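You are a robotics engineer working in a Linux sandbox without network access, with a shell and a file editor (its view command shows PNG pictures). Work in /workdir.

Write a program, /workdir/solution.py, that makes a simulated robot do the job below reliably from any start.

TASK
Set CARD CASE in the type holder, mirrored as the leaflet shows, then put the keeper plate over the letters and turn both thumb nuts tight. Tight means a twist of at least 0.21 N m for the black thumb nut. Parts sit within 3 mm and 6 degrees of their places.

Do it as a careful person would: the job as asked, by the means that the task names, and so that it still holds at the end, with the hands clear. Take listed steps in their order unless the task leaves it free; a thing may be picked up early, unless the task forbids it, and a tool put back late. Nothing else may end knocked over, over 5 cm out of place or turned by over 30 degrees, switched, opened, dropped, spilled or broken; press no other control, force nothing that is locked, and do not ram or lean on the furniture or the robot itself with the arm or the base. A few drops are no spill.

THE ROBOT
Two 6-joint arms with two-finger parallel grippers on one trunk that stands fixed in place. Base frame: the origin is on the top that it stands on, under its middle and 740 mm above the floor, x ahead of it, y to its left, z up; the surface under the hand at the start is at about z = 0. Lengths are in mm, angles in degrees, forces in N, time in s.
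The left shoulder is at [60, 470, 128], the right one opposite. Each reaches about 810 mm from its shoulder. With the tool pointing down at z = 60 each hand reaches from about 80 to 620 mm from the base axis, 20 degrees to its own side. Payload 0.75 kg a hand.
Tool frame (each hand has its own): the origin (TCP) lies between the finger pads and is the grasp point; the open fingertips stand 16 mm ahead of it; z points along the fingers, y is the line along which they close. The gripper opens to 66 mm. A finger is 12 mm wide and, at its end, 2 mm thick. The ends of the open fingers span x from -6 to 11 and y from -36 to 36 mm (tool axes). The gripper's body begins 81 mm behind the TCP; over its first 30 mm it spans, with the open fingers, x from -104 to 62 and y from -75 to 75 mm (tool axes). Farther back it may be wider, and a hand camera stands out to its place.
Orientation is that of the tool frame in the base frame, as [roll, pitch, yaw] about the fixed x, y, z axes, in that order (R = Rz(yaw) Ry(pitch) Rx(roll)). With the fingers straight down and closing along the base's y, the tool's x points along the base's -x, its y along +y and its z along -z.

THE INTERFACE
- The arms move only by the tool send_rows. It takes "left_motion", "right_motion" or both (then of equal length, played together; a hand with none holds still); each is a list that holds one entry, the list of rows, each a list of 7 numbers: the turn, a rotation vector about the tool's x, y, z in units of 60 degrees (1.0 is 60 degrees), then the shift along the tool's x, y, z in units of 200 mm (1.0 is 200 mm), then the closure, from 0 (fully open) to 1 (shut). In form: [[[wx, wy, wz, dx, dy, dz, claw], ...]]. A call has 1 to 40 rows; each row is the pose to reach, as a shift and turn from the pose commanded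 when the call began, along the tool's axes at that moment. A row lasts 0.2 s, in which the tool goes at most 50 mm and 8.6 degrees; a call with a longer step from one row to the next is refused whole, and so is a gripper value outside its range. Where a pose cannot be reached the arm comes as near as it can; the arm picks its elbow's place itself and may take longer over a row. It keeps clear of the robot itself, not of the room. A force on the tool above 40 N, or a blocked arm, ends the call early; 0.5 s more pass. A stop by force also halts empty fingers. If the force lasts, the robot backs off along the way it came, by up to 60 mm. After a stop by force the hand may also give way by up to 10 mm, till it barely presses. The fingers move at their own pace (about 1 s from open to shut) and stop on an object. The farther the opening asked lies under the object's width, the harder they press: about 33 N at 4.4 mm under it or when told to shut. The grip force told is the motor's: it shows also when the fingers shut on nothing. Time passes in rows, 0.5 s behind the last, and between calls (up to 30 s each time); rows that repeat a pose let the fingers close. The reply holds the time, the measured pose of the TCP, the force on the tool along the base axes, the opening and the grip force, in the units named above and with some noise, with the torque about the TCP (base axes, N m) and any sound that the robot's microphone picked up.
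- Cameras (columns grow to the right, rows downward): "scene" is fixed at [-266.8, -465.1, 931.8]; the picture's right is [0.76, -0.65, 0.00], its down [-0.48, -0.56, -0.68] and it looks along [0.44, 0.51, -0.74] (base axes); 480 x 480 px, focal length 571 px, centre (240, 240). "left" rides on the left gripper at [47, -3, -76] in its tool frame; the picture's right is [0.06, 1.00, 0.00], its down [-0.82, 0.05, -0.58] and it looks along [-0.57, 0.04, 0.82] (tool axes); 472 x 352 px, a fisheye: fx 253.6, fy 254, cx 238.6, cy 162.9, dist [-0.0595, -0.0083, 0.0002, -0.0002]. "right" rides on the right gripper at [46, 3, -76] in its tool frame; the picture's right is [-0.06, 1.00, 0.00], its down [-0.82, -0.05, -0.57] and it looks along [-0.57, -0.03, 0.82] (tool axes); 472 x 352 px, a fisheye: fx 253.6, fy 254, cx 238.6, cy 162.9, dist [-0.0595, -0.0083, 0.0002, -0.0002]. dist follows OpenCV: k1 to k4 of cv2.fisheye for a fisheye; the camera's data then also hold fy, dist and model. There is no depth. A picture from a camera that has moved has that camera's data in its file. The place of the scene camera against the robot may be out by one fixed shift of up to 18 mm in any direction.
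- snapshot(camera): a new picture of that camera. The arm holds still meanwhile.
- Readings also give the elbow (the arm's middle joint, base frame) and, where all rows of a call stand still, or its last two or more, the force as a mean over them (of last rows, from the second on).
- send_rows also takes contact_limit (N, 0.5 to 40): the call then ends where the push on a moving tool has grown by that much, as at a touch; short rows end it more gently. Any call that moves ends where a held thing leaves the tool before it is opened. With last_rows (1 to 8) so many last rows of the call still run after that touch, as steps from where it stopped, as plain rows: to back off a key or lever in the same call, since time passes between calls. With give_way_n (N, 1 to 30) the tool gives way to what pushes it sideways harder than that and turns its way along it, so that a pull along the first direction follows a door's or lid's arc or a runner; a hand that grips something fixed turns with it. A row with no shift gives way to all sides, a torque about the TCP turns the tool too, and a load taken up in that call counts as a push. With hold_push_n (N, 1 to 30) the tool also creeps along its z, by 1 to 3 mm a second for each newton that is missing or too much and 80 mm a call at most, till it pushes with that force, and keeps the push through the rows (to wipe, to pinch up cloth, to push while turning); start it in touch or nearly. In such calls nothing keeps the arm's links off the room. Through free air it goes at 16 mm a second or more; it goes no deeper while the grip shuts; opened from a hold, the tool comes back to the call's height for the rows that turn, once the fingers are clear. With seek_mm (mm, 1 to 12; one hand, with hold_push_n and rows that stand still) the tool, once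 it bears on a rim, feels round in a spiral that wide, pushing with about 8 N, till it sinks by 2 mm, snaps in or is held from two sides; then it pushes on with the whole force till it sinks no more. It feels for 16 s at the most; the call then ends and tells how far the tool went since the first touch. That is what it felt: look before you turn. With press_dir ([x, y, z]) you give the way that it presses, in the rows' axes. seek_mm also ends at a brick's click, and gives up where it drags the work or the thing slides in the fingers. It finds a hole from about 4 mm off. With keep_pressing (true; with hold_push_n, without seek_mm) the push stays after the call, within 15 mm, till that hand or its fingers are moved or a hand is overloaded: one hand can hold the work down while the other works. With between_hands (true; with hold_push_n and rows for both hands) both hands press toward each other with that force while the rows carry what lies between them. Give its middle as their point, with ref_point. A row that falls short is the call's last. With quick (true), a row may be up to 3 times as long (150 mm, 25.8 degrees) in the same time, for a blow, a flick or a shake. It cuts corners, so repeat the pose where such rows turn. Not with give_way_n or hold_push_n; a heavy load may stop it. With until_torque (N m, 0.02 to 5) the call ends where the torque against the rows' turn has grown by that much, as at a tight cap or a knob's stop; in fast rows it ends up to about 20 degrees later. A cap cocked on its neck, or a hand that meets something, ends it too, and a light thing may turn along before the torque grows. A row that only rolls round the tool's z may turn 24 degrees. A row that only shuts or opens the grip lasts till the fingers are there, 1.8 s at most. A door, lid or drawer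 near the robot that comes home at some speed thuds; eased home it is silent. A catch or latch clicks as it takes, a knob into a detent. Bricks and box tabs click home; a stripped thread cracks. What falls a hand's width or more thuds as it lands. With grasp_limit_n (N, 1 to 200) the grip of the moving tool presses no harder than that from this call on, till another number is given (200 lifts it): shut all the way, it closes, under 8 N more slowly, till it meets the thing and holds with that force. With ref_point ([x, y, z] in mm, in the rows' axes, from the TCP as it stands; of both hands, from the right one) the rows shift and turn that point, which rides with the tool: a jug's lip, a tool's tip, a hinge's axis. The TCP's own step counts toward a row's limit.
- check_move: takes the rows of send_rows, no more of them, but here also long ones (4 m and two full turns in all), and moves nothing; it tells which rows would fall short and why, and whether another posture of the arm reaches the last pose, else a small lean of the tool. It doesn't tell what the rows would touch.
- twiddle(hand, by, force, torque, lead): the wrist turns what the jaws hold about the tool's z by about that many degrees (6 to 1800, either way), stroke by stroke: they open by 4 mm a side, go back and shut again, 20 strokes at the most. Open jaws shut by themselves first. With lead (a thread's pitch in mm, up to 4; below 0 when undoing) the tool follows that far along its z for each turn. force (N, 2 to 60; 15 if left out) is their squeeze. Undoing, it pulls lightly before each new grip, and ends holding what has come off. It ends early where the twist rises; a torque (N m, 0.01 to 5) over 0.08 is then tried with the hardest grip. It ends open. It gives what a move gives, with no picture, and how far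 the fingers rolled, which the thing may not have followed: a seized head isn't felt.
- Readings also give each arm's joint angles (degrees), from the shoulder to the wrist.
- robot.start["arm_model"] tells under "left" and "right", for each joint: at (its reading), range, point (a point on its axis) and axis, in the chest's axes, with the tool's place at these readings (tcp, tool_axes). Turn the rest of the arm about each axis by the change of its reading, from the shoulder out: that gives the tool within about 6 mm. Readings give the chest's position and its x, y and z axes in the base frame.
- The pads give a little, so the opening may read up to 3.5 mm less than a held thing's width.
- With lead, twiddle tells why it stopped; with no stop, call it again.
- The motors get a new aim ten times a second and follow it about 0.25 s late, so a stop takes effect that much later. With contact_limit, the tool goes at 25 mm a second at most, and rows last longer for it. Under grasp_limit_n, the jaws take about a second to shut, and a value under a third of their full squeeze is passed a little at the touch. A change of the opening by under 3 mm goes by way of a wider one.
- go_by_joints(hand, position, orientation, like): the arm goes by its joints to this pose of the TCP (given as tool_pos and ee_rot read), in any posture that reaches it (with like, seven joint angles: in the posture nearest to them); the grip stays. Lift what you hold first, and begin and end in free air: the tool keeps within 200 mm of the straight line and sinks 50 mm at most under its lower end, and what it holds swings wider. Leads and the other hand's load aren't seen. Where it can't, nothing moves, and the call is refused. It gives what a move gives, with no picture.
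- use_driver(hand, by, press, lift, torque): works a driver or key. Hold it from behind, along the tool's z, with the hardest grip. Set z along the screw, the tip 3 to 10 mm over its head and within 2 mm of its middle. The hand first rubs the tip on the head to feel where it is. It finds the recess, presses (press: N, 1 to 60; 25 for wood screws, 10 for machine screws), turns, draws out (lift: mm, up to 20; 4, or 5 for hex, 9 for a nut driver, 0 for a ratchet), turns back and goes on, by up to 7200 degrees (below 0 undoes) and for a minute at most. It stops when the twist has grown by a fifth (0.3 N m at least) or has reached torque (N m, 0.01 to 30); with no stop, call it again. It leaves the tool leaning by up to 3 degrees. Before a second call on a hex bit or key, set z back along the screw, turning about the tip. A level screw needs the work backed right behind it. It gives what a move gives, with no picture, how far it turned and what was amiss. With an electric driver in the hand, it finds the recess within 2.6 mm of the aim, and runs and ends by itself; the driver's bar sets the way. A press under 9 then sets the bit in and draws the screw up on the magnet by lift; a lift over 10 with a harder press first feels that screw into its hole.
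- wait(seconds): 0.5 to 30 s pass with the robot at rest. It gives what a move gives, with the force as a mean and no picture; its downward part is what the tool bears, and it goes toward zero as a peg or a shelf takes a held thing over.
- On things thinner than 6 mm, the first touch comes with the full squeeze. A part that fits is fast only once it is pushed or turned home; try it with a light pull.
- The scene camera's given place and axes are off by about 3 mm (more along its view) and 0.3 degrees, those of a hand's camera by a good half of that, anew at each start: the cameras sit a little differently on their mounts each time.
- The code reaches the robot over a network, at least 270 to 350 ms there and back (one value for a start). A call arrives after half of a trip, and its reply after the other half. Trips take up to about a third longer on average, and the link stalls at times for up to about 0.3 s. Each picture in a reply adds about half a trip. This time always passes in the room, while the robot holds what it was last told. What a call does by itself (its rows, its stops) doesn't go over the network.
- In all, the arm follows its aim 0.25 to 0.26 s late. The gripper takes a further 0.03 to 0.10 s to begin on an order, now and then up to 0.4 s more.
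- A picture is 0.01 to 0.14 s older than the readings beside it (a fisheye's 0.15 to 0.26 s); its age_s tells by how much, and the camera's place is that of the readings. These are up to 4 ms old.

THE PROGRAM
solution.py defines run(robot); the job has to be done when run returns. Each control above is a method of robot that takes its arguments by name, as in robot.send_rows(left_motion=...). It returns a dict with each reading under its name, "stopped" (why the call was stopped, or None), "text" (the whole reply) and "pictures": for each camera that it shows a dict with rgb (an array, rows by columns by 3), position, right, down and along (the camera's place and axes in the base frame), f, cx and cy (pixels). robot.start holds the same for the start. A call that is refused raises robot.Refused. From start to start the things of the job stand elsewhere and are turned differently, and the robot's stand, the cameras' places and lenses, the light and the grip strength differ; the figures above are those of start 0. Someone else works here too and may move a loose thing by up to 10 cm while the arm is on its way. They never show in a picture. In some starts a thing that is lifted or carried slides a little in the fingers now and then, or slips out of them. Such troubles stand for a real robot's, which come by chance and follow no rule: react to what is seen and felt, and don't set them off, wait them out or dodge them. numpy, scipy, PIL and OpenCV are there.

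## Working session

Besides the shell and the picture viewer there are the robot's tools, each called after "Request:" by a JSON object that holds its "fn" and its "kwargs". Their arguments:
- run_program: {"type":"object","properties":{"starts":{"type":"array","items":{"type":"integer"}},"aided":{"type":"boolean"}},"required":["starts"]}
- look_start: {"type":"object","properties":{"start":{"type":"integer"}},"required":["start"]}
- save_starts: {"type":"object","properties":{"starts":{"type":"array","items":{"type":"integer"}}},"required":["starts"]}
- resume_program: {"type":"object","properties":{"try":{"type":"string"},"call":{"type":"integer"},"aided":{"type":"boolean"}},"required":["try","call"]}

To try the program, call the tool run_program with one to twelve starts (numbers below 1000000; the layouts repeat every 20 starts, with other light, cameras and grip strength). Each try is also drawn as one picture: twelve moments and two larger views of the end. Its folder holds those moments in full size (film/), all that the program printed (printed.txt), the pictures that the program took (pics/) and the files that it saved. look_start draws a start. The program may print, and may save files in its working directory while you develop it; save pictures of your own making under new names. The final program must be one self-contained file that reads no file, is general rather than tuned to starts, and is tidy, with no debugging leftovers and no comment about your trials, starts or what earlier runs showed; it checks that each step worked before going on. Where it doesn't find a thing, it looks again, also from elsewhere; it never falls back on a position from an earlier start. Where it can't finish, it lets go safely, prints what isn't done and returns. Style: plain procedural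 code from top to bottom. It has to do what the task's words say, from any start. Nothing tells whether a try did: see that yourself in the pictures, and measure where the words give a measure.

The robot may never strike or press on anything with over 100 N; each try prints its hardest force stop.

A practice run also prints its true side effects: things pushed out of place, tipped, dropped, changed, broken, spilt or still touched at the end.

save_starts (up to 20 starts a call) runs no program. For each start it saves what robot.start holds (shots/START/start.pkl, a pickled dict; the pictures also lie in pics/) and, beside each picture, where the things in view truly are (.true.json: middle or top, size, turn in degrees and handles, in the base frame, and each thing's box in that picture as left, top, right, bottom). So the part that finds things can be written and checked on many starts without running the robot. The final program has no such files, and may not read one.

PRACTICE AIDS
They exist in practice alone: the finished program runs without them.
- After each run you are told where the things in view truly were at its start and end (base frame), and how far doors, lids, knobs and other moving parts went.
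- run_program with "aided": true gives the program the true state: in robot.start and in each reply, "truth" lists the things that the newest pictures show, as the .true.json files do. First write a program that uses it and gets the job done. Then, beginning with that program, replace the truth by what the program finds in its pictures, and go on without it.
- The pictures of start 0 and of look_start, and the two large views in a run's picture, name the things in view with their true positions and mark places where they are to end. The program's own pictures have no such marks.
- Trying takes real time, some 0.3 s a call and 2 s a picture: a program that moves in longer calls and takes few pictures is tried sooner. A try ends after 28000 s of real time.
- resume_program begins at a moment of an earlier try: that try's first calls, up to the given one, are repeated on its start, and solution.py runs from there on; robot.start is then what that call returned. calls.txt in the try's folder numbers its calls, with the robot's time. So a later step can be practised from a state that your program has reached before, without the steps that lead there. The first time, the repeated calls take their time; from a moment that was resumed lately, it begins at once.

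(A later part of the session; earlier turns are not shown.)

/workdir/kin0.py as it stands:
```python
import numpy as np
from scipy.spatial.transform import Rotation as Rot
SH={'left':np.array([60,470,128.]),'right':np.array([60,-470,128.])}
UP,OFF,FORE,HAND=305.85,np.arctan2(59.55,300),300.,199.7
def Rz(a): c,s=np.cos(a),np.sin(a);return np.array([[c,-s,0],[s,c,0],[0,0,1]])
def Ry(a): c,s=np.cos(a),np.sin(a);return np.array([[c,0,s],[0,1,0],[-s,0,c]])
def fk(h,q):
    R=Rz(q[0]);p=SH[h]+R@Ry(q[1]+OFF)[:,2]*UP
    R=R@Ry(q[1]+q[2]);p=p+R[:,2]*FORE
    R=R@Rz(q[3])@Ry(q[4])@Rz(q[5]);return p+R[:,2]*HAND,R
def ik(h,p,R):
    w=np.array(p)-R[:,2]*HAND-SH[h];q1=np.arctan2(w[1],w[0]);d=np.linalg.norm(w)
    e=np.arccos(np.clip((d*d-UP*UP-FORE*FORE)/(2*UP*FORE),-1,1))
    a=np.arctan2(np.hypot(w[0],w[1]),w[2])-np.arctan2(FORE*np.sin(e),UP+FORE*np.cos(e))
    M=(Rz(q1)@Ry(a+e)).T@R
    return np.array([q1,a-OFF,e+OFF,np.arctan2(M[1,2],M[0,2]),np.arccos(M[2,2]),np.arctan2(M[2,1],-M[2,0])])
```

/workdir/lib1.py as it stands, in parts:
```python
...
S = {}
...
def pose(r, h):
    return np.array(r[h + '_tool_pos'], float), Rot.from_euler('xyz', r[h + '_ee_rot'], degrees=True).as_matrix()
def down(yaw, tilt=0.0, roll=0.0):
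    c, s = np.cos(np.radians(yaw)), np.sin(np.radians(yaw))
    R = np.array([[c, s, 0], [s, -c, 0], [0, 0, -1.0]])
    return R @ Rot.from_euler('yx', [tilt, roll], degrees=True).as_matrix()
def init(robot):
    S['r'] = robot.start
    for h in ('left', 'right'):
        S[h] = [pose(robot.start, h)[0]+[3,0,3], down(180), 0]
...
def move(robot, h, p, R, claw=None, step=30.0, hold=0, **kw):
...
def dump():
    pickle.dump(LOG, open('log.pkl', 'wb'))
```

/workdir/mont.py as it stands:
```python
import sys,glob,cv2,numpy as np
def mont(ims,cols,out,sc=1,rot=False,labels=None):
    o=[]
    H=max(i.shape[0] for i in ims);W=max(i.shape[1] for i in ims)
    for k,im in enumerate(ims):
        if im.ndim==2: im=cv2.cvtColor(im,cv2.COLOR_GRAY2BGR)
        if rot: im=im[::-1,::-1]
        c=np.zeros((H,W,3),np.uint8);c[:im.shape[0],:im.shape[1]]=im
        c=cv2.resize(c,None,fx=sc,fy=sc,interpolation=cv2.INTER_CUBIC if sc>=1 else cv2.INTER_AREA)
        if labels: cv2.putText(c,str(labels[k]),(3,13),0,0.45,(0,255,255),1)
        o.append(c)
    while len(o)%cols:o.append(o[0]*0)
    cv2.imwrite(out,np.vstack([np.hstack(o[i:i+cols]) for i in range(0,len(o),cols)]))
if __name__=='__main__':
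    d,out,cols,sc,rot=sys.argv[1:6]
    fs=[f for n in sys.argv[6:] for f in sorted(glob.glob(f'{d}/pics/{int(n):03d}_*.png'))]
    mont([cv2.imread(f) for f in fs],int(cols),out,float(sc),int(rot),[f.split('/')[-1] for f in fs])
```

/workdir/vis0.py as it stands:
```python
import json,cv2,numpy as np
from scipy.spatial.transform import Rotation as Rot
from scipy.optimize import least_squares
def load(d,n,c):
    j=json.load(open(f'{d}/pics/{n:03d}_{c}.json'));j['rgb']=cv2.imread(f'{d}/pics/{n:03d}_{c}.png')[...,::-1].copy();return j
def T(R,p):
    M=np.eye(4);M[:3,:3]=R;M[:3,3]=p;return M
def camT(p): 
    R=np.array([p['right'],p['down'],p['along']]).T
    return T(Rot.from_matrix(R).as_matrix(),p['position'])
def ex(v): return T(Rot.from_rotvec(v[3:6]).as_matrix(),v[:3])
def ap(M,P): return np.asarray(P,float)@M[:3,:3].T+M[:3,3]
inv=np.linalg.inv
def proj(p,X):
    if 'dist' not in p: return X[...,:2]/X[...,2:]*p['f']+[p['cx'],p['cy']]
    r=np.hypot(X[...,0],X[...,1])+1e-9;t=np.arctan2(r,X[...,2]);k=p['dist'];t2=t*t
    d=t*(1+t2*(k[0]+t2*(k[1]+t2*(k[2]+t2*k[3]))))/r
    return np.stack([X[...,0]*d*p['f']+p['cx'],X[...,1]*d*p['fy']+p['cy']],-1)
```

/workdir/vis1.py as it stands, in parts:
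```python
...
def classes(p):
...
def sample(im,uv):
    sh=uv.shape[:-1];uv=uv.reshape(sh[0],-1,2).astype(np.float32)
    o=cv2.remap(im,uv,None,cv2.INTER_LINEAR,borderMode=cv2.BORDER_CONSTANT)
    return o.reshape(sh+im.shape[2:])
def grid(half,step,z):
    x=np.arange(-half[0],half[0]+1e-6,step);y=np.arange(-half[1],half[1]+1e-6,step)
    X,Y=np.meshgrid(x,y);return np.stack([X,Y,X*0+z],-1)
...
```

View /workdir/v/a.png

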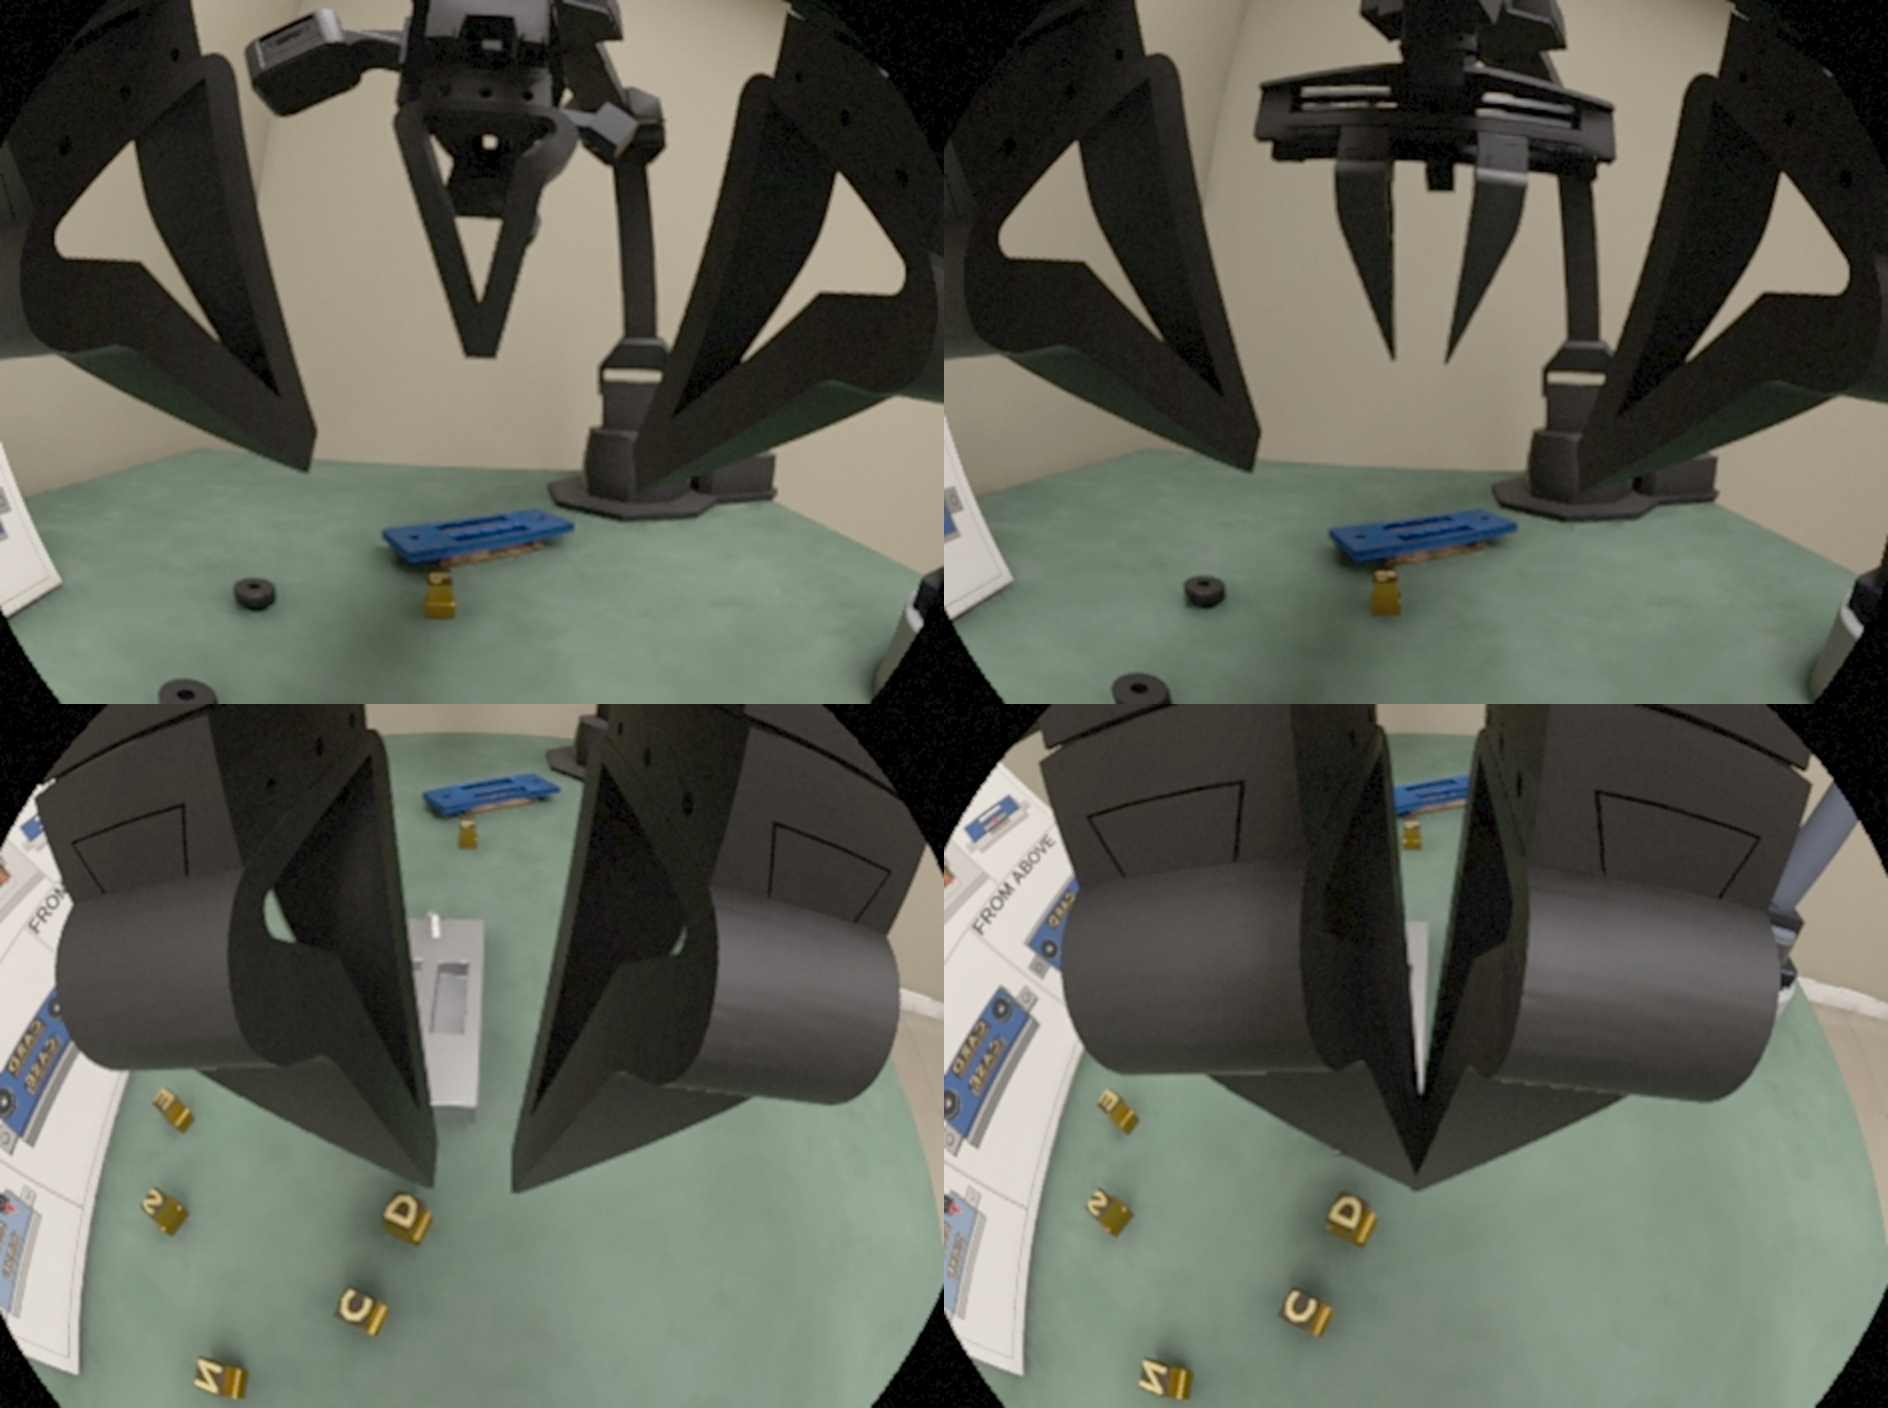

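View /workdir/v/b.png

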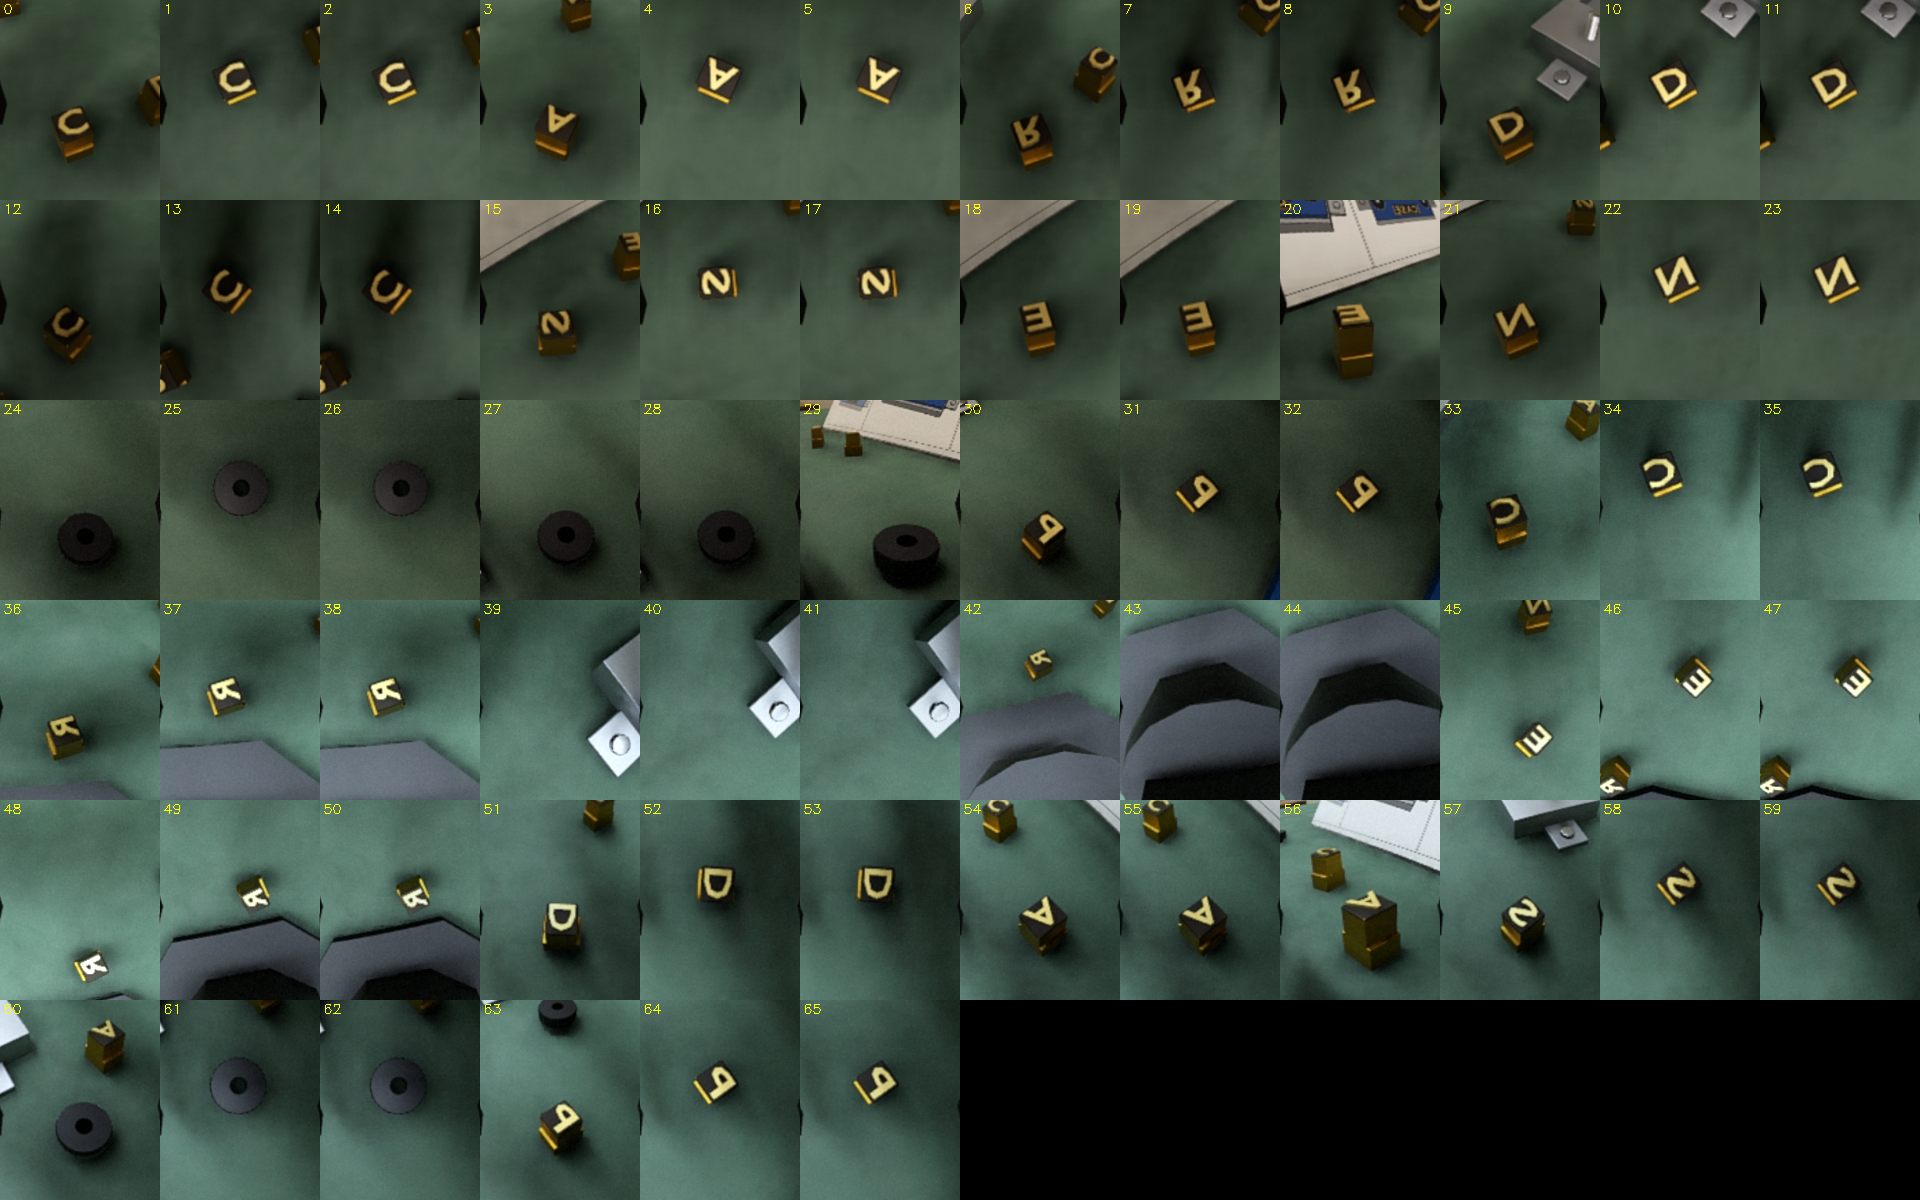

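```bash
cd /workdir; sed -n 8,36p runs/006_start0/calls.txt | tr '\n' ';'; python3 - <<'E'
import pickle,cv2,numpy as np
L=pickle.load(open(f'runs/006_start0/log.pkl','rb'))
for l in L[2:14]: print(l[0]['name'],l[4][0],l[3]['clock'],l[3]['left_tool_pos'],l[3]['left_joint angles'],l[3]['left_wrist_force'],l[3]['stopped'])
E
ls runs/006_start0/film
```

```text
8 12.0 s snapshot;9 13.8 s send_rows;10 16.7 s send_rows;11 18.0 s send_rows;12 18.3 s snapshot;13 19.9 s send_rows;14 20.3 s snapshot;15 20.8 s snapshot;16 22.1 s send_rows;17 25.3 s send_rows;18 26.6 s send_rows;19 27.0 s snapshot;20 29.2 s send_rows;21 29.6 s snapshot;22 30.1 s snapshot;23 31.9 s send_rows;24 35.0 s send_rows;25 36.2 s send_rows;26 36.6 s snapshot;27 38.8 s send_rows;28 39.2 s snapshot;29 39.7 s snapshot;30 41.5 s send_rows;31 43.6 s send_rows;32 45.3 s send_rows;33 45.6 s snapshot;34 47.9 s send_rows;35 48.2 s snapshot;36 48.7 s snapshot;brass letter c block [128. 160.  50.] 11.1 [123.9, 165.7, 47.5] [78.0, 21.3, 0.0, 102.6, 0.2, 87.1, 0.1] [-0.5, 6.2, -0.2] None
brass letter r block [188. 445.  50.] 18.0 [183.0, 445.9, 71.3] [11.4, -40.1, 0.0, 154.7, -0.2, 65.4, 0.2] [1.3, -1.2, 3.1] None
brass letter r block [188. 445.  50.] 19.9 [179.1, 447.1, 66.9] [10.8, -22.4, 0.0, 147.4, 0.1, 74.0, -0.5] [-4.3, 0.9, -1.4] None
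brass letter r block [188. 445.  50.] 19.9 [179.1, 447.1, 66.9] [10.8, -22.4, 0.0, 147.4, 0.1, 74.0, -0.5] [-4.3, 0.9, -1.4] None
brass letter c block [319.  71.  50.] 26.6 [265.4, 205.8, 23.5] [45.9, 19.1, 0.0, 108.2, 11.0, 71.0, -4.5] [-1.2, 2.1, 1.8] stopped in row 3 (left hand): the force on the tool passed its limit at 54 N (the readings are from after the stop); the commanded pose is now the measured one
brass letter c block [319.  71.  50.] 29.2 [267.0, 206.6, 24.6] [46.7, 38.4, 0.0, 86.0, 9.0, 103.5, -3.6] [-4.9, 4.8, 1.5] None
brass letter c block [319.  71.  50.] 29.2 [267.0, 206.6, 24.6] [46.7, 38.4, 0.0, 86.0, 9.0, 103.5, -3.6] [-4.9, 4.8, 1.5] None
brass letter e block [233. 368.  50.] 36.2 [145.1, 472.1, 120.7] [5.6, -37.0, 0.0, 145.4, -3.0, 91.2, -13.2] [1.8, -2.5, 1.6] None
brass letter e block [233. 368.  50.] 38.8 [141.4, 473.1, 119.3] [10.4, -11.8, 0.0, 140.3, -5.1, 101.5, -7.8] [-3.3, 1.4, -1.0] None
brass letter e block [233. 368.  50.] 38.8 [141.4, 473.1, 119.3] [10.4, -11.8, 0.0, 140.3, -5.1, 101.5, -7.8] [-3.3, 1.4, -1.0] None
black thumb nut [329. 252.  50.] 45.3 [253.7, 381.4, 75.6] [22.1, -5.3, 0.0, 129.5, 2.7, 75.4, -6.5] [0.9, 0.6, 2.8] None
black thumb nut [329. 252.  50.] 47.9 [250.3, 381.8, 72.6] [24.0, 15.9, 0.0, 115.9, 0.9, 98.4, -5.0] [-4.1, 2.6, 0.5] None
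00_0s.png
01_17s.png
02_29s.png
03_48s.png
04_64s.png
05_76s.png
06_95s.png
07_108s.png
08_132s.png
09_158s.png
10_176s.png
11_197s.png
```

```bash
cd /workdir; python3 - <<'E'
import pickle
L=pickle.load(open(f'runs/006_start0/log.pkl','rb'))
k0=set(L[0][3])
for l in L[3:12]:
    print({k:v for k,v in l[3].items() if k not in k0})
E
cat kin0.py lib1.py > solution.py; cat >> solution.py <<'E'
def run(robot):
    init(robot)
    move(robot,'right',[250,-400,220],down(200))
    h='left'
    move(robot,h,[250,250,150],down(130))
    def chk(p,R):
        p0,R0,_=S[h]
        q0,q1=ik(h,p0,R0),ik(h,p+[0,0,70],R)
        way=[fk(h,q0+(q1-q0)*t) for t in (.25,.5,.75,1)]+[(p,R)]
        rows=[list(Rot.from_matrix(R0.T@b).as_rotvec(degrees=True)/60)+list(R0.T@(a-p0)/200)+[0.5] for a,b in way]
        try: return robot.check_move(left_motion=[rows])
        except robot.Refused as e: return {'text':'REF '+str(e)}
    out=[]
    for c in ((188,445),(58,315),(93,71),(114,-20),(50,124),(18,77),(70,38),(41,110),(77,8),(74,52),(43,245)):
        yaw=np.degrees(np.arctan2(470-c[1],60-c[0]))
        for dy in (-165,-135,-90,-45,0,45,90,135,165):
            t=time.time();r=chk(np.array([*c,28.]),down(yaw+dy));r.pop('truth',0)
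            out.append((c,round(yaw+dy),r,time.time()-t))
    pickle.dump(out,open('chk.pkl','wb'))
E
```

```text
{'left hand out of reach, approached as far as the arm can': "row 2 (row 2: the arm would meet the robot's body; short by 17.0 mm and 0.0 degrees)"}
{'left hand out of reach, approached as far as the arm can': "row 3 (row 3: the arm would meet the robot's body; short by 0.0 mm and 4.0 degrees)"}
{'left hand out of reach, approached as far as the arm can': "row 3 (row 3: the arm would meet the robot's body; short by 0.0 mm and 4.0 degrees)"}
{'stops so far': '2, the hardest at 57 N', 'stopped in row 3 (left hand)': 'the force on the tool passed its limit at 54 N (the readings are from after the stop); the commanded pose is now the measured one'}
{'stops so far': '2, the hardest at 57 N'}
{'stops so far': '2, the hardest at 57 N'}
{'left hand out of reach, approached as far as the arm can': "row 2 (row 2: the arm would meet the robot's body; short by 23.0 mm and 0.0 degrees)", 'stops so far': '2, the hardest at 57 N'}
{'stops so far': '2, the hardest at 57 N'}
{'stops so far': '2, the hardest at 57 N'}
```

Request:
{"fn": "run_program", "kwargs": {"starts": [0], "aided": true}}

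```text
start 0: the program ran to its end; ended at 39 s after 101 calls; force stops 0; side effects: none; picture: runs/007_start0/film.png
truly, at the start (base frame, mm): brass letter c block middle [128.0, 160.0, 13.0], turned -141.0 degrees; brass letter a block middle [102.0, 69.0, 13.0], turned 142.0 degrees; brass letter r block middle [188.0, 445.0, 13.0], turned 13.0 degrees; brass letter d block middle [123.0, -121.0, 13.0], turned 70.0 degrees; brass letter c block middle [319.0, 71.0, 13.0], turned 107.0 degrees; brass letter a block middle [300.0, -9.0, 13.0], turned -175.0 degrees; brass letter s block middle [175.0, -43.0, 13.0], turned -72.0 degrees; brass letter e block middle [233.0, 368.0, 13.0], turned -156.0 degrees; blue keeper plate middle [268.0, -257.0, 18.0], turned -4.0 degrees; black thumb nut middle [260.0, -46.0, 8.0], turned -177.0 degrees; black thumb nut middle [329.0, 252.0, 8.0], turned 96.0 degrees; brass letter n block middle [310.0, 335.0, 13.0], turned -94.0 degrees; plate rest middle [268.0, -257.0, 7.0], turned -95.0 degrees; leaflet middle [489.0, 102.0, 133.0], turned -94.0 degrees; brass letter p block middle [215.0, -125.0, 13.0], turned -85.0 degrees
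truly, at the end (base frame, mm): brass letter c block middle [128.0, 160.0, 13.0], turned -141.0 degrees; brass letter a block middle [102.0, 69.0, 13.0], turned 142.0 degrees; brass letter r block middle [188.0, 445.0, 13.0], turned 13.0 degrees; brass letter d block middle [123.0, -121.0, 13.0], turned 70.0 degrees; brass letter c block middle [319.0, 71.0, 13.0], turned 107.0 degrees; brass letter a block middle [300.0, -9.0, 13.0], turned -175.0 degrees; brass letter s block middle [175.0, -43.0, 13.0], turned -72.0 degrees; brass letter e block middle [233.0, 368.0, 13.0], turned -156.0 degrees; blue keeper plate middle [268.0, -257.0, 18.0], turned -4.0 degrees; black thumb nut middle [260.0, -46.0, 8.0], turned -177.0 degrees; black thumb nut middle [329.0, 252.0, 8.0], turned 96.0 degrees; brass letter n block middle [310.0, 335.0, 13.0], turned -94.0 degrees; plate rest middle [268.0, -257.0, 7.0], turned -95.0 degrees; leaflet middle [489.0, 102.0, 133.0], turned -94.0 degrees; brass letter p block middle [215.0, -125.0, 13.0], turned -85.0 degrees
```

```bash
cd /workdir; python3 - <<'E'
import pickle,glob
O=pickle.load(open(sorted(glob.glob('runs/*/chk.pkl'))[-1],'rb'))
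print(O[4]);print(O[-5])
for c,y,r,t in O:
    if r['text']!=O[-5][2]['text']: print(c,y,r['text'][:230].replace('\n',' | '))
E
```

```text
((188, 445), 169, {'stopped': None, 'text': "left hand would fall short: row 5 (row 5: the arm would meet the robot's body; short by 39.0 mm and 0.0 degrees; no clear posture reaches the last pose from here; it does with the tool turned by [3.0, 15.0, 0.0] degrees about the base axes)", 'left hand would fall short': "row 5 (row 5: the arm would meet the robot's body; short by 39.0 mm and 0.0 degrees; no clear posture reaches the last pose from here; it does with the tool turned by [3.0, 15.0, 0.0] degrees about the base axes)", 'pictures': {}}, 0.20104718208312988)
((43, 245), 86, {'stopped': None, 'text': 'every row is in reach', 'every row is in reach': '', 'pictures': {}}, 0.1657578945159912)
(188, 445) 4 left hand would fall short: row 5 (row 5: the arm would meet the robot's body; short by 51.0 mm and 0.0 degrees; no clear posture reaches the last pose from here; it does with the tool turned by [-2.0, 30.0, 0.0] degrees about the
(188, 445) 34 left hand would fall short: row 4, 5 (row 4: the arm would meet the robot's body; short by 7.0 mm and 4.0 degrees; no clear posture reaches the last pose from here)
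(188, 445) 79 left hand would fall short: row 4, 5 (row 4: the arm would meet the robot's body; short by 9.0 mm and 2.0 degrees; no clear posture reaches the last pose from here)
(188, 445) 124 left hand would fall short: row 4, 5 (row 4: the arm would meet the robot's body; short by 5.0 mm and 0.0 degrees; no clear posture reaches the last pose from here)
(188, 445) 169 left hand would fall short: row 5 (row 5: the arm would meet the robot's body; short by 39.0 mm and 0.0 degrees; no clear posture reaches the last pose from here; it does with the tool turned by [3.0, 15.0, 0.0] degrees about the 
(188, 445) 214 left hand would fall short: row 4, 5 (row 4: the arm would meet the robot's body; short by 8.0 mm and 3.0 degrees; no clear posture reaches the last pose from here)
(188, 445) 259 left hand would fall short: row 4, 5 (row 4: the arm would meet the robot's body; short by 6.0 mm and 4.0 degrees; no clear posture reaches the last pose from here)
(188, 445) 304 left hand would fall short: row 5 (row 5: the arm would meet the robot's body; short by 69.0 mm and 1.0 degrees; no clear posture reaches the last pose from here)
(188, 445) 334 left hand would fall short: row 4, 5 (row 4: joint 6 at its end (1 is at the shoulder); short by 4.0 mm and 18.0 degrees; no clear posture reaches the last pose from here)
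(58, 315) -76 left hand would fall short: row 4, 5 (row 4: joint 6 at its end (1 is at the shoulder); short by 5.0 mm and 19.0 degrees; another posture of the arm reaches the last pose)
(58, 315) -46 left hand would fall short: row 5 (row 5: the arm would meet the robot's body; short by 22.0 mm and 0.0 degrees; no clear posture reaches the last pose from here; it does with the tool turned by [10.0, -11.0, 0.0] degrees about th
(58, 315) -1 left hand would fall short: row 5 (row 5: the arm would meet the robot's body; short by 55.0 mm and 0.0 degrees; no clear posture reaches the last pose from here; it does with the tool turned by [30.0, 0.0, 0.0] degrees about the 
(58, 315) 44 left hand would fall short: row 5 (row 5: the arm would meet the robot's body; short by 44.0 mm and 0.0 degrees; no clear posture reaches the last pose from here; it does with the tool turned by [22.0, 21.0, 0.0] degrees about the
(58, 315) 134 left hand would fall short: row 5 (row 5: the arm would meet the robot's body; short by 22.0 mm and 0.0 degrees; no clear posture reaches the last pose from here; it does with the tool turned by [11.0, 10.0, 0.0] degrees about the
(58, 315) 179 left hand would fall short: row 5 (row 5: the arm would meet the robot's body; short by 56.0 mm and 0.0 degrees; no clear posture reaches the last pose from here; it does with the tool turned by [22.0, 21.0, 0.0] degrees about the
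(58, 315) 224 left hand would fall short: row 5 (row 5: the arm would meet the robot's body; short by 41.0 mm and 0.0 degrees; no clear posture reaches the last pose from here; it does with the tool turned by [22.0, 21.0, 0.0] degrees about the
(93, 71) -70 left hand would fall short: row 4, 5 (row 4: joint 6 at its end (1 is at the shoulder); short by 6.0 mm and 19.0 degrees; another posture of the arm reaches the last pose)
(114, -20) -69 left hand would fall short: row 4, 5 (row 4: joint 6 at its end (1 is at the shoulder); short by 7.0 mm and 19.0 degrees; another posture of the arm reaches the last pose)
(114, -20) 6 left hand would fall short: row 5 (row 5: the arm would meet the robot's body; short by 13.0 mm and 0.0 degrees; no clear posture reaches the last pose from here; it does with the tool turned by [15.0, 2.0, 0.0] degrees about the 
(50, 124) -77 left hand would fall short: row 4, 5 (row 4: joint 6 at its end (1 is at the shoulder); short by 6.0 mm and 19.0 degrees; another posture of the arm reaches the last pose)
(18, 77) -81 left hand would fall short: row 4, 5 (row 4: joint 6 at its end (1 is at the shoulder); short by 7.0 mm and 19.0 degrees; another posture of the arm reaches the last pose)
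(18, 77) -51 left hand would fall short: row 4, 5 (row 4: joint 6 at its end (1 is at the shoulder); short by 13.0 mm and 49.0 degrees; no clear posture reaches the last pose from here)
(18, 77) -6 left hand would fall short: row 4, 5 (row 4: the arm would meet the robot's body; short by 4.0 mm and 1.0 degrees; no clear posture reaches the last pose from here)
(18, 77) 39 left hand would fall short: row 4, 5 (row 4: the arm would meet the robot's body; short by 45.0 mm and 13.0 degrees; no clear posture reaches the last pose from here; it does with the tool turned by [-23.0, -19.0, 0.0] degrees abo
(18, 77) 84 left hand would fall short: row 5 (row 5: the arm would meet the robot's body; short by 70.0 mm and 0.0 degrees; no clear posture reaches the last pose from here; it does with the tool turned by [2.0, 15.0, 0.0] degrees about the 
(18, 77) 129 left hand would fall short: row 4, 5 (row 4: the arm would meet the robot's body; short by 9.0 mm and 0.0 degrees; no clear posture reaches the last pose from here)
(18, 77) 174 left hand would fall short: row 4, 5 (row 4: the arm would meet the robot's body; short by 4.0 mm and 1.0 degrees; no clear posture reaches the last pose from here)
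(18, 77) 219 left hand would fall short: row 5 (row 5: the arm would meet the robot's body; short by 34.0 mm and 0.0 degrees; no clear posture reaches the last pose from here)
(18, 77) 249 left hand would fall short: row 5 (row 5: the arm would meet the robot's body; short by 10.0 mm and 0.0 degrees; no clear posture reaches the last pose from here; it does with the tool turned by [-5.0, -14.0, 0.0] degrees about th
(70, 38) -74 left hand would fall short: row 4, 5 (row 4: joint 6 at its end (1 is at the shoulder); short by 6.0 mm and 19.0 degrees; no clear posture reaches the last pose from here)
(70, 38) -44 left hand would fall short: row 5 (row 5: the arm would meet the robot's body; short by 59.0 mm and 0.0 degrees; no clear posture reaches the last pose from here)
(70, 38) 1 left hand would fall short: row 4, 5 (row 4: the arm would meet the robot's body; short by 19.0 mm and 7.0 degrees; no clear posture reaches the last pose from here; it does with the tool turned by [-15.0, 0.0, 0.0] degrees about 
(70, 38) 46 left hand would fall short: row 5 (row 5: the arm would meet the robot's body; short by 61.0 mm and 0.0 degrees; no clear posture reaches the last pose from here; it does with the tool turned by [10.0, 11.0, 0.0] degrees about the
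(70, 38) 91 left hand would fall short: row 5 (row 5: the arm would meet the robot's body; short by 51.0 mm and 0.0 degrees; no clear posture reaches the last pose from here)
(70, 38) 136 left hand would fall short: row 5 (row 5: the arm would meet the robot's body; short by 63.0 mm and 0.0 degrees; no clear posture reaches the last pose from here)
(70, 38) 181 left hand would fall short: row 5 (row 5: the arm would meet the robot's body; short by 13.0 mm and 0.0 degrees; no clear posture reaches the last pose from here; it does with the tool turned by [-11.0, 10.0, 0.0] degrees about th
(70, 38) 256 left hand would fall short: row 5 (row 5: the arm would meet the robot's body; short by 35.0 mm and 0.0 degrees; no clear posture reaches the last pose from here)
(41, 110) -78 left hand would fall short: row 4, 5 (row 4: joint 6 at its end (1 is at the shoulder); short by 6.0 mm and 19.0 degrees; another posture of the arm reaches the last pose)
(77, 8) -73 left hand would fall short: row 4, 5 (row 4: joint 6 at its end (1 is at the shoulder); short by 7.0 mm and 19.0 degrees; no clear posture reaches the last pose from here)
(77, 8) -43 left hand would fall short: row 5 (row 5: the arm would meet the robot's body; short by 42.0 mm and 0.0 degrees; no clear posture reaches the last pose from here)
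(77, 8) 2 left hand would fall short: row 4, 5 (row 4: the arm would meet the robot's body; short by 23.0 mm and 8.0 degrees; no clear posture reaches the last pose from here; it does with the tool turned by [-30.0, -1.0, 0.0] degrees about
(77, 8) 47 left hand would fall short: row 5 (row 5: the arm would meet the robot's body; short by 28.0 mm and 0.0 degrees; no clear posture reaches the last pose from here)
(77, 8) 92 left hand would fall short: row 5 (row 5: the arm would meet the robot's body; short by 66.0 mm and 0.0 degrees; no clear posture reaches the last pose from here)
(77, 8) 137 left hand would fall short: row 5 (row 5: the arm would meet the robot's body; short by 48.0 mm and 0.0 degrees; no clear posture reaches the last pose from here)
(77, 8) 182 left hand would fall short: row 5 (row 5: the arm would meet the robot's body; short by 9.0 mm and 0.0 degrees; no clear posture reaches the last pose from here; it does with the tool turned by [-11.0, 10.0, 0.0] degrees about the
(77, 8) 227 left hand would fall short: row 5 (row 5: the arm would meet the robot's body; short by 36.0 mm and 0.0 degrees; no clear posture reaches the last pose from here)
(77, 8) 257 left hand would fall short: row 5 (row 5: the arm would meet the robot's body; short by 67.0 mm and 0.0 degrees; no clear posture reaches the last pose from here)
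(74, 52) -73 left hand would fall short: row 4, 5 (row 4: joint 6 at its end (1 is at the shoulder); short by 6.0 mm and 19.0 degrees; no clear posture reaches the last pose from here)
(74, 52) -43 left hand would fall short: row 5 (row 5: the arm would meet the robot's body; short by 38.0 mm and 0.0 degrees; no clear posture reaches the last pose from here)
(74, 52) 47 left hand would fall short: row 5 (row 5: the arm would meet the robot's body; short by 68.0 mm and 0.0 degrees; no clear posture reaches the last pose from here; it does with the tool turned by [10.0, 11.0, 0.0] degrees about the
(74, 52) 92 left hand would fall short: row 5 (row 5: the arm would meet the robot's body; short by 26.0 mm and 0.0 degrees; no clear posture reaches the last pose from here; it does with the tool turned by [-1.0, 30.0, 0.0] degrees about the
(74, 52) 137 left hand would fall short: row 5 (row 5: the arm would meet the robot's body; short by 38.0 mm and 0.0 degrees; no clear posture reaches the last pose from here)
(74, 52) 257 left hand would fall short: row 5 (row 5: the arm would meet the robot's body; short by 4.0 mm and 0.0 degrees; no clear posture reaches the last pose from here; it does with the tool turned by [-13.0, -8.0, 0.0] degrees about the
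(43, 245) -79 left hand would fall short: row 4, 5 (row 4: joint 6 at its end (1 is at the shoulder); short by 6.0 mm and 19.0 degrees; another posture of the arm reaches the last pose)
```

```bash
cd /workdir; cat > gl0.py <<'E'
from vis1 import *
from mont import mont
def rays(p,uv):
    uv=np.asarray(uv,float);x=(uv-[p['cx'],p['cy']])/[p['f'],p.get('fy',p['f'])]
    r=np.linalg.norm(x,axis=-1,keepdims=True)+1e-9;t=r.copy();k=p['dist']
    for i in range(8):t2=t*t;t=r/(1+t2*(k[0]+t2*(k[1]+t2*(k[2]+t2*k[3]))))
    return np.concatenate([x/r*np.sin(t),np.cos(t)],-1)
if __name__=='__main__':
  L=pickle.load(open(f'runs/006_start8/log.pkl','rb'))+pickle.load(open(f'runs/006_start0/log.pkl','rb'))
  L=[l for l in L if isinstance(l[0],dict) and 'plate' not in l[0]['name']]
  ims=[];out=[]
  for i in (1,4,7,10,16,46,22,64,0,3,6,9,12,13,15,18,20,21,30,31,33,34,36,37,51,52,54,56,57,58,63):
    l=L[i];t=l[0];p=classes(l[2]['pictures'][l[1]]);C=camT(p)
    m=(p['a']>.15)&(p['b']<0)&(p['v']>.9);m[:,:180]=0;m[:,300:]=0;m[:70]=0;m[190 if i not in(6,) else 140:]=0
    m&=p['lum']>.8*np.percentile(p['lum'][m],90)
    v,u=np.nonzero(m);d=C[:3,:3]@rays(p,[(np.percentile(u,3)+np.percentile(u,97))/2,(np.percentile(v,3)+np.percentile(v,97))/2]);X=C[:3,3]+d*(26.5-C[2,3])/d[2]
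    M=inv(C)@ex(np.array([X[0],X[1],0,0,0,np.radians(t['yaw'])]))
    out.append((t['name'][13],p,M))
    im=sample(p['rgb'],proj(p,ap(M,grid((12,12),.0625,26.5))))[::-1,:,::-1].copy()
    for k in range(-10,11,2):
        for j in range(-10,11,2): cv2.circle(im,(192+k*16,192+j*16),2 if k*j==0 else 1,(0,0,255),-1)
    ims.append(im)
  mont(ims[:8],4,'v/a.png');pickle.dump(out,open('gl.pkl','wb'))
  g=lambda l:(255*(l[2]['pictures'][l[1]]['rgb'][45:145,180:290,::-1]/255.)**.55).astype(np.uint8)
  mont([g(L[i]) for i in (20,56,29)],3,'v/b.png',5,True)
E
python3 gl0.py
```

```text
(no output)
```

View /workdir/v/a.png

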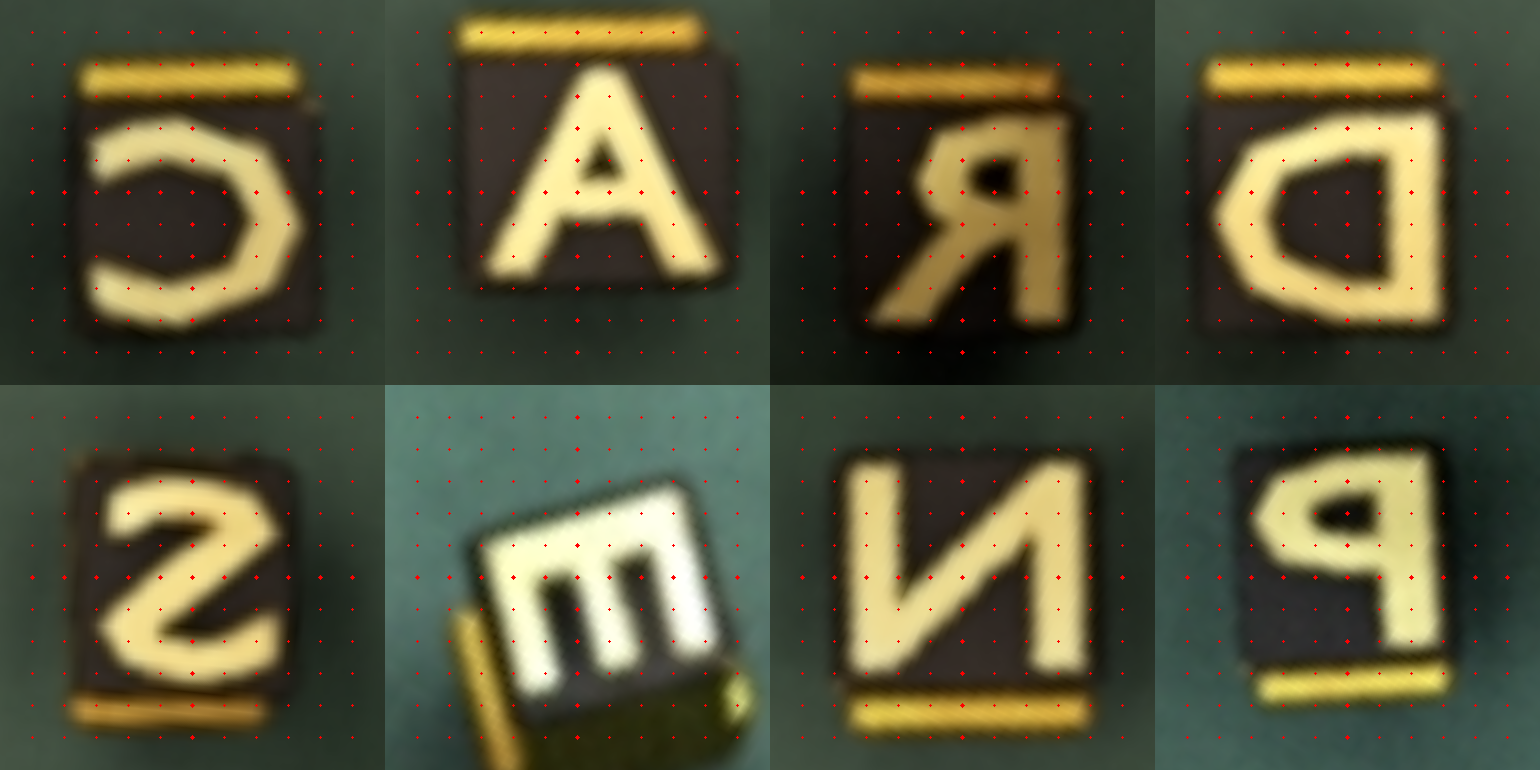

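View /workdir/v/b.png

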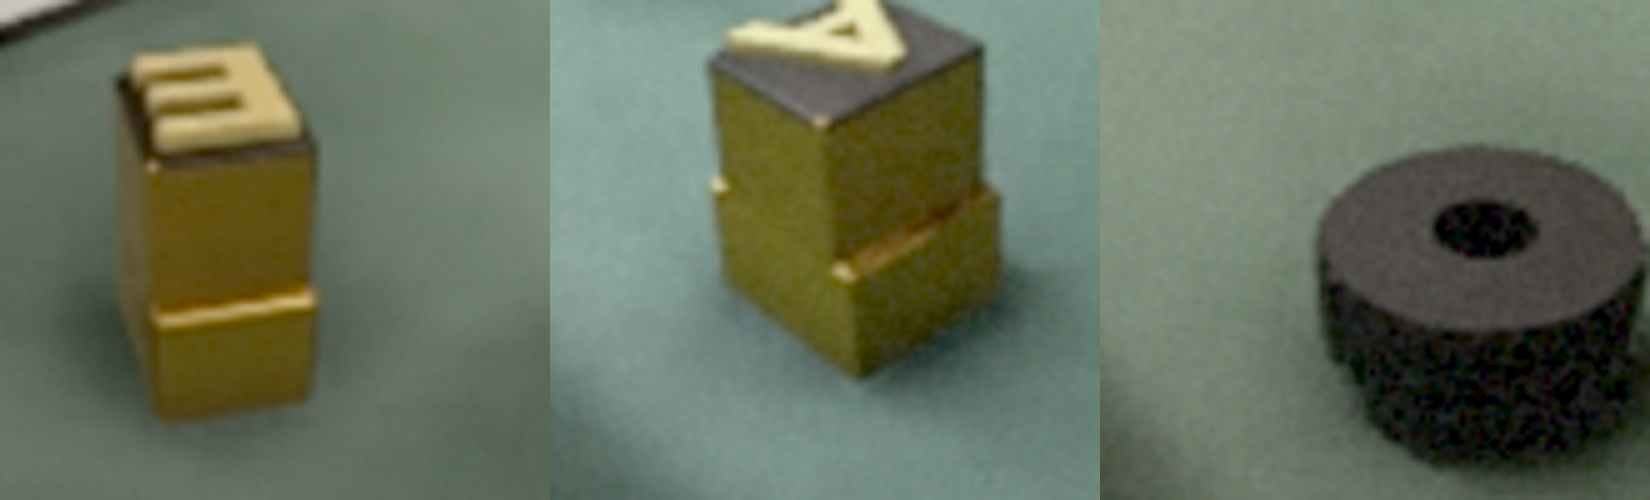

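```bash
cd /workdir; cat kin0.py lib1.py > solution.py; cat >> solution.py <<'E'
def run(robot):
    init(robot)
    h='left'
    move(robot,'right',[250,-400,220],down(200))
    P=np.array([229,60,120.]);R=down(90,-12)
    move(robot,h,[250,200,200],down(130));move(robot,h,P,R)
    q0=ik(h,P,R);cur=[q0]
    def send(qs):
        p0,R0=fk(h,cur[0])
        rows=[list(Rot.from_matrix(R0.T@b).as_rotvec(degrees=True)/60)+list(R0.T@(a-p0)/200)+[0] for a,b in (fk(h,q) for q in qs)]
        r=robot.send_rows(left_motion=[rows]);cur[0]=qs[-1]
        return ik(h,*pose(r,h))
    rng=np.random.default_rng(0);out={}
    up=send([q0+np.radians(k) for k in (-1,-2,-1,0,1,1.5,2,2)])-q0-np.radians(2)
    dn=send([q0-np.radians(k) for k in (-1,0,1,1.5,2,2)])-q0+np.radians(2)
    db=(dn-up)/2;mid=(dn+up)/2;out['db']=db;out['mid']=mid
    pats={'a':[(-1)**i*a for i,a in enumerate(np.linspace(2.2,.9,10))],
          'b':[(-1)**i*a for i,a in enumerate(np.linspace(3.5,1,12))],
          'c':list(np.repeat([(-1)**i*a for i,a in enumerate(np.linspace(1.7,.8,8))],2)),
          'd':[(-1)**i*a for i,a in enumerate(np.linspace(2.2,1.1,20))]}
    for k,pat in pats.items():
        out[k]=[]
        for i in range(10):
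            q=ik(h,P+rng.uniform(-3,3,3),R)
            out[k].append((q,send([q+db*a for a in pat]+[q])))
    out['ff']=[]
    m=send([q0])
    for i in range(10):
        q=ik(h,P+rng.uniform(-3,3,3),R);ms=[];c=q-mid+np.sign(q-m)*db*(abs(q-m)>.0007)
        for it in range(4):
            m=send([c,c]);ms.append(m);e=q-m
            c=np.where(abs(e)<.0007,q-mid,np.where(np.sign(e)==np.sign(c-q+mid),c+e,q-mid+np.sign(e)*db))
        out['ff'].append((q,ms))
    pickle.dump(out,open('rec.pkl','wb'))
E
cat > an5.py <<'E'
import pickle,sys,glob
from kin0 import *
np.set_printoptions(suppress=True,linewidth=200,precision=2)
for f in glob.glob(f'runs/{sys.argv[1]}_*/rec.pkl'):
    o=pickle.load(open(f,'rb'));print(f,'db',np.degrees(o['db']),'mid',np.degrees(o['mid']))
    for k in o:
        if k in('db','mid','ff'):continue
        print(k,np.degrees(np.std([m-q for q,m in o[k]],0)),np.std([fk('left',m)[0]-fk('left',q)[0] for q,m in o[k]],0),np.mean([fk('left',m)[0]-fk('left',q)[0] for q,m in o[k]],0))
    for it in range(4 if 'ff' in o else 0): print('ff',it,np.sqrt(np.mean([(fk('left',m[it])[0]-fk('left',q)[0])**2 for q,m in o['ff']],0)))
E
```

```text
(no output)
```

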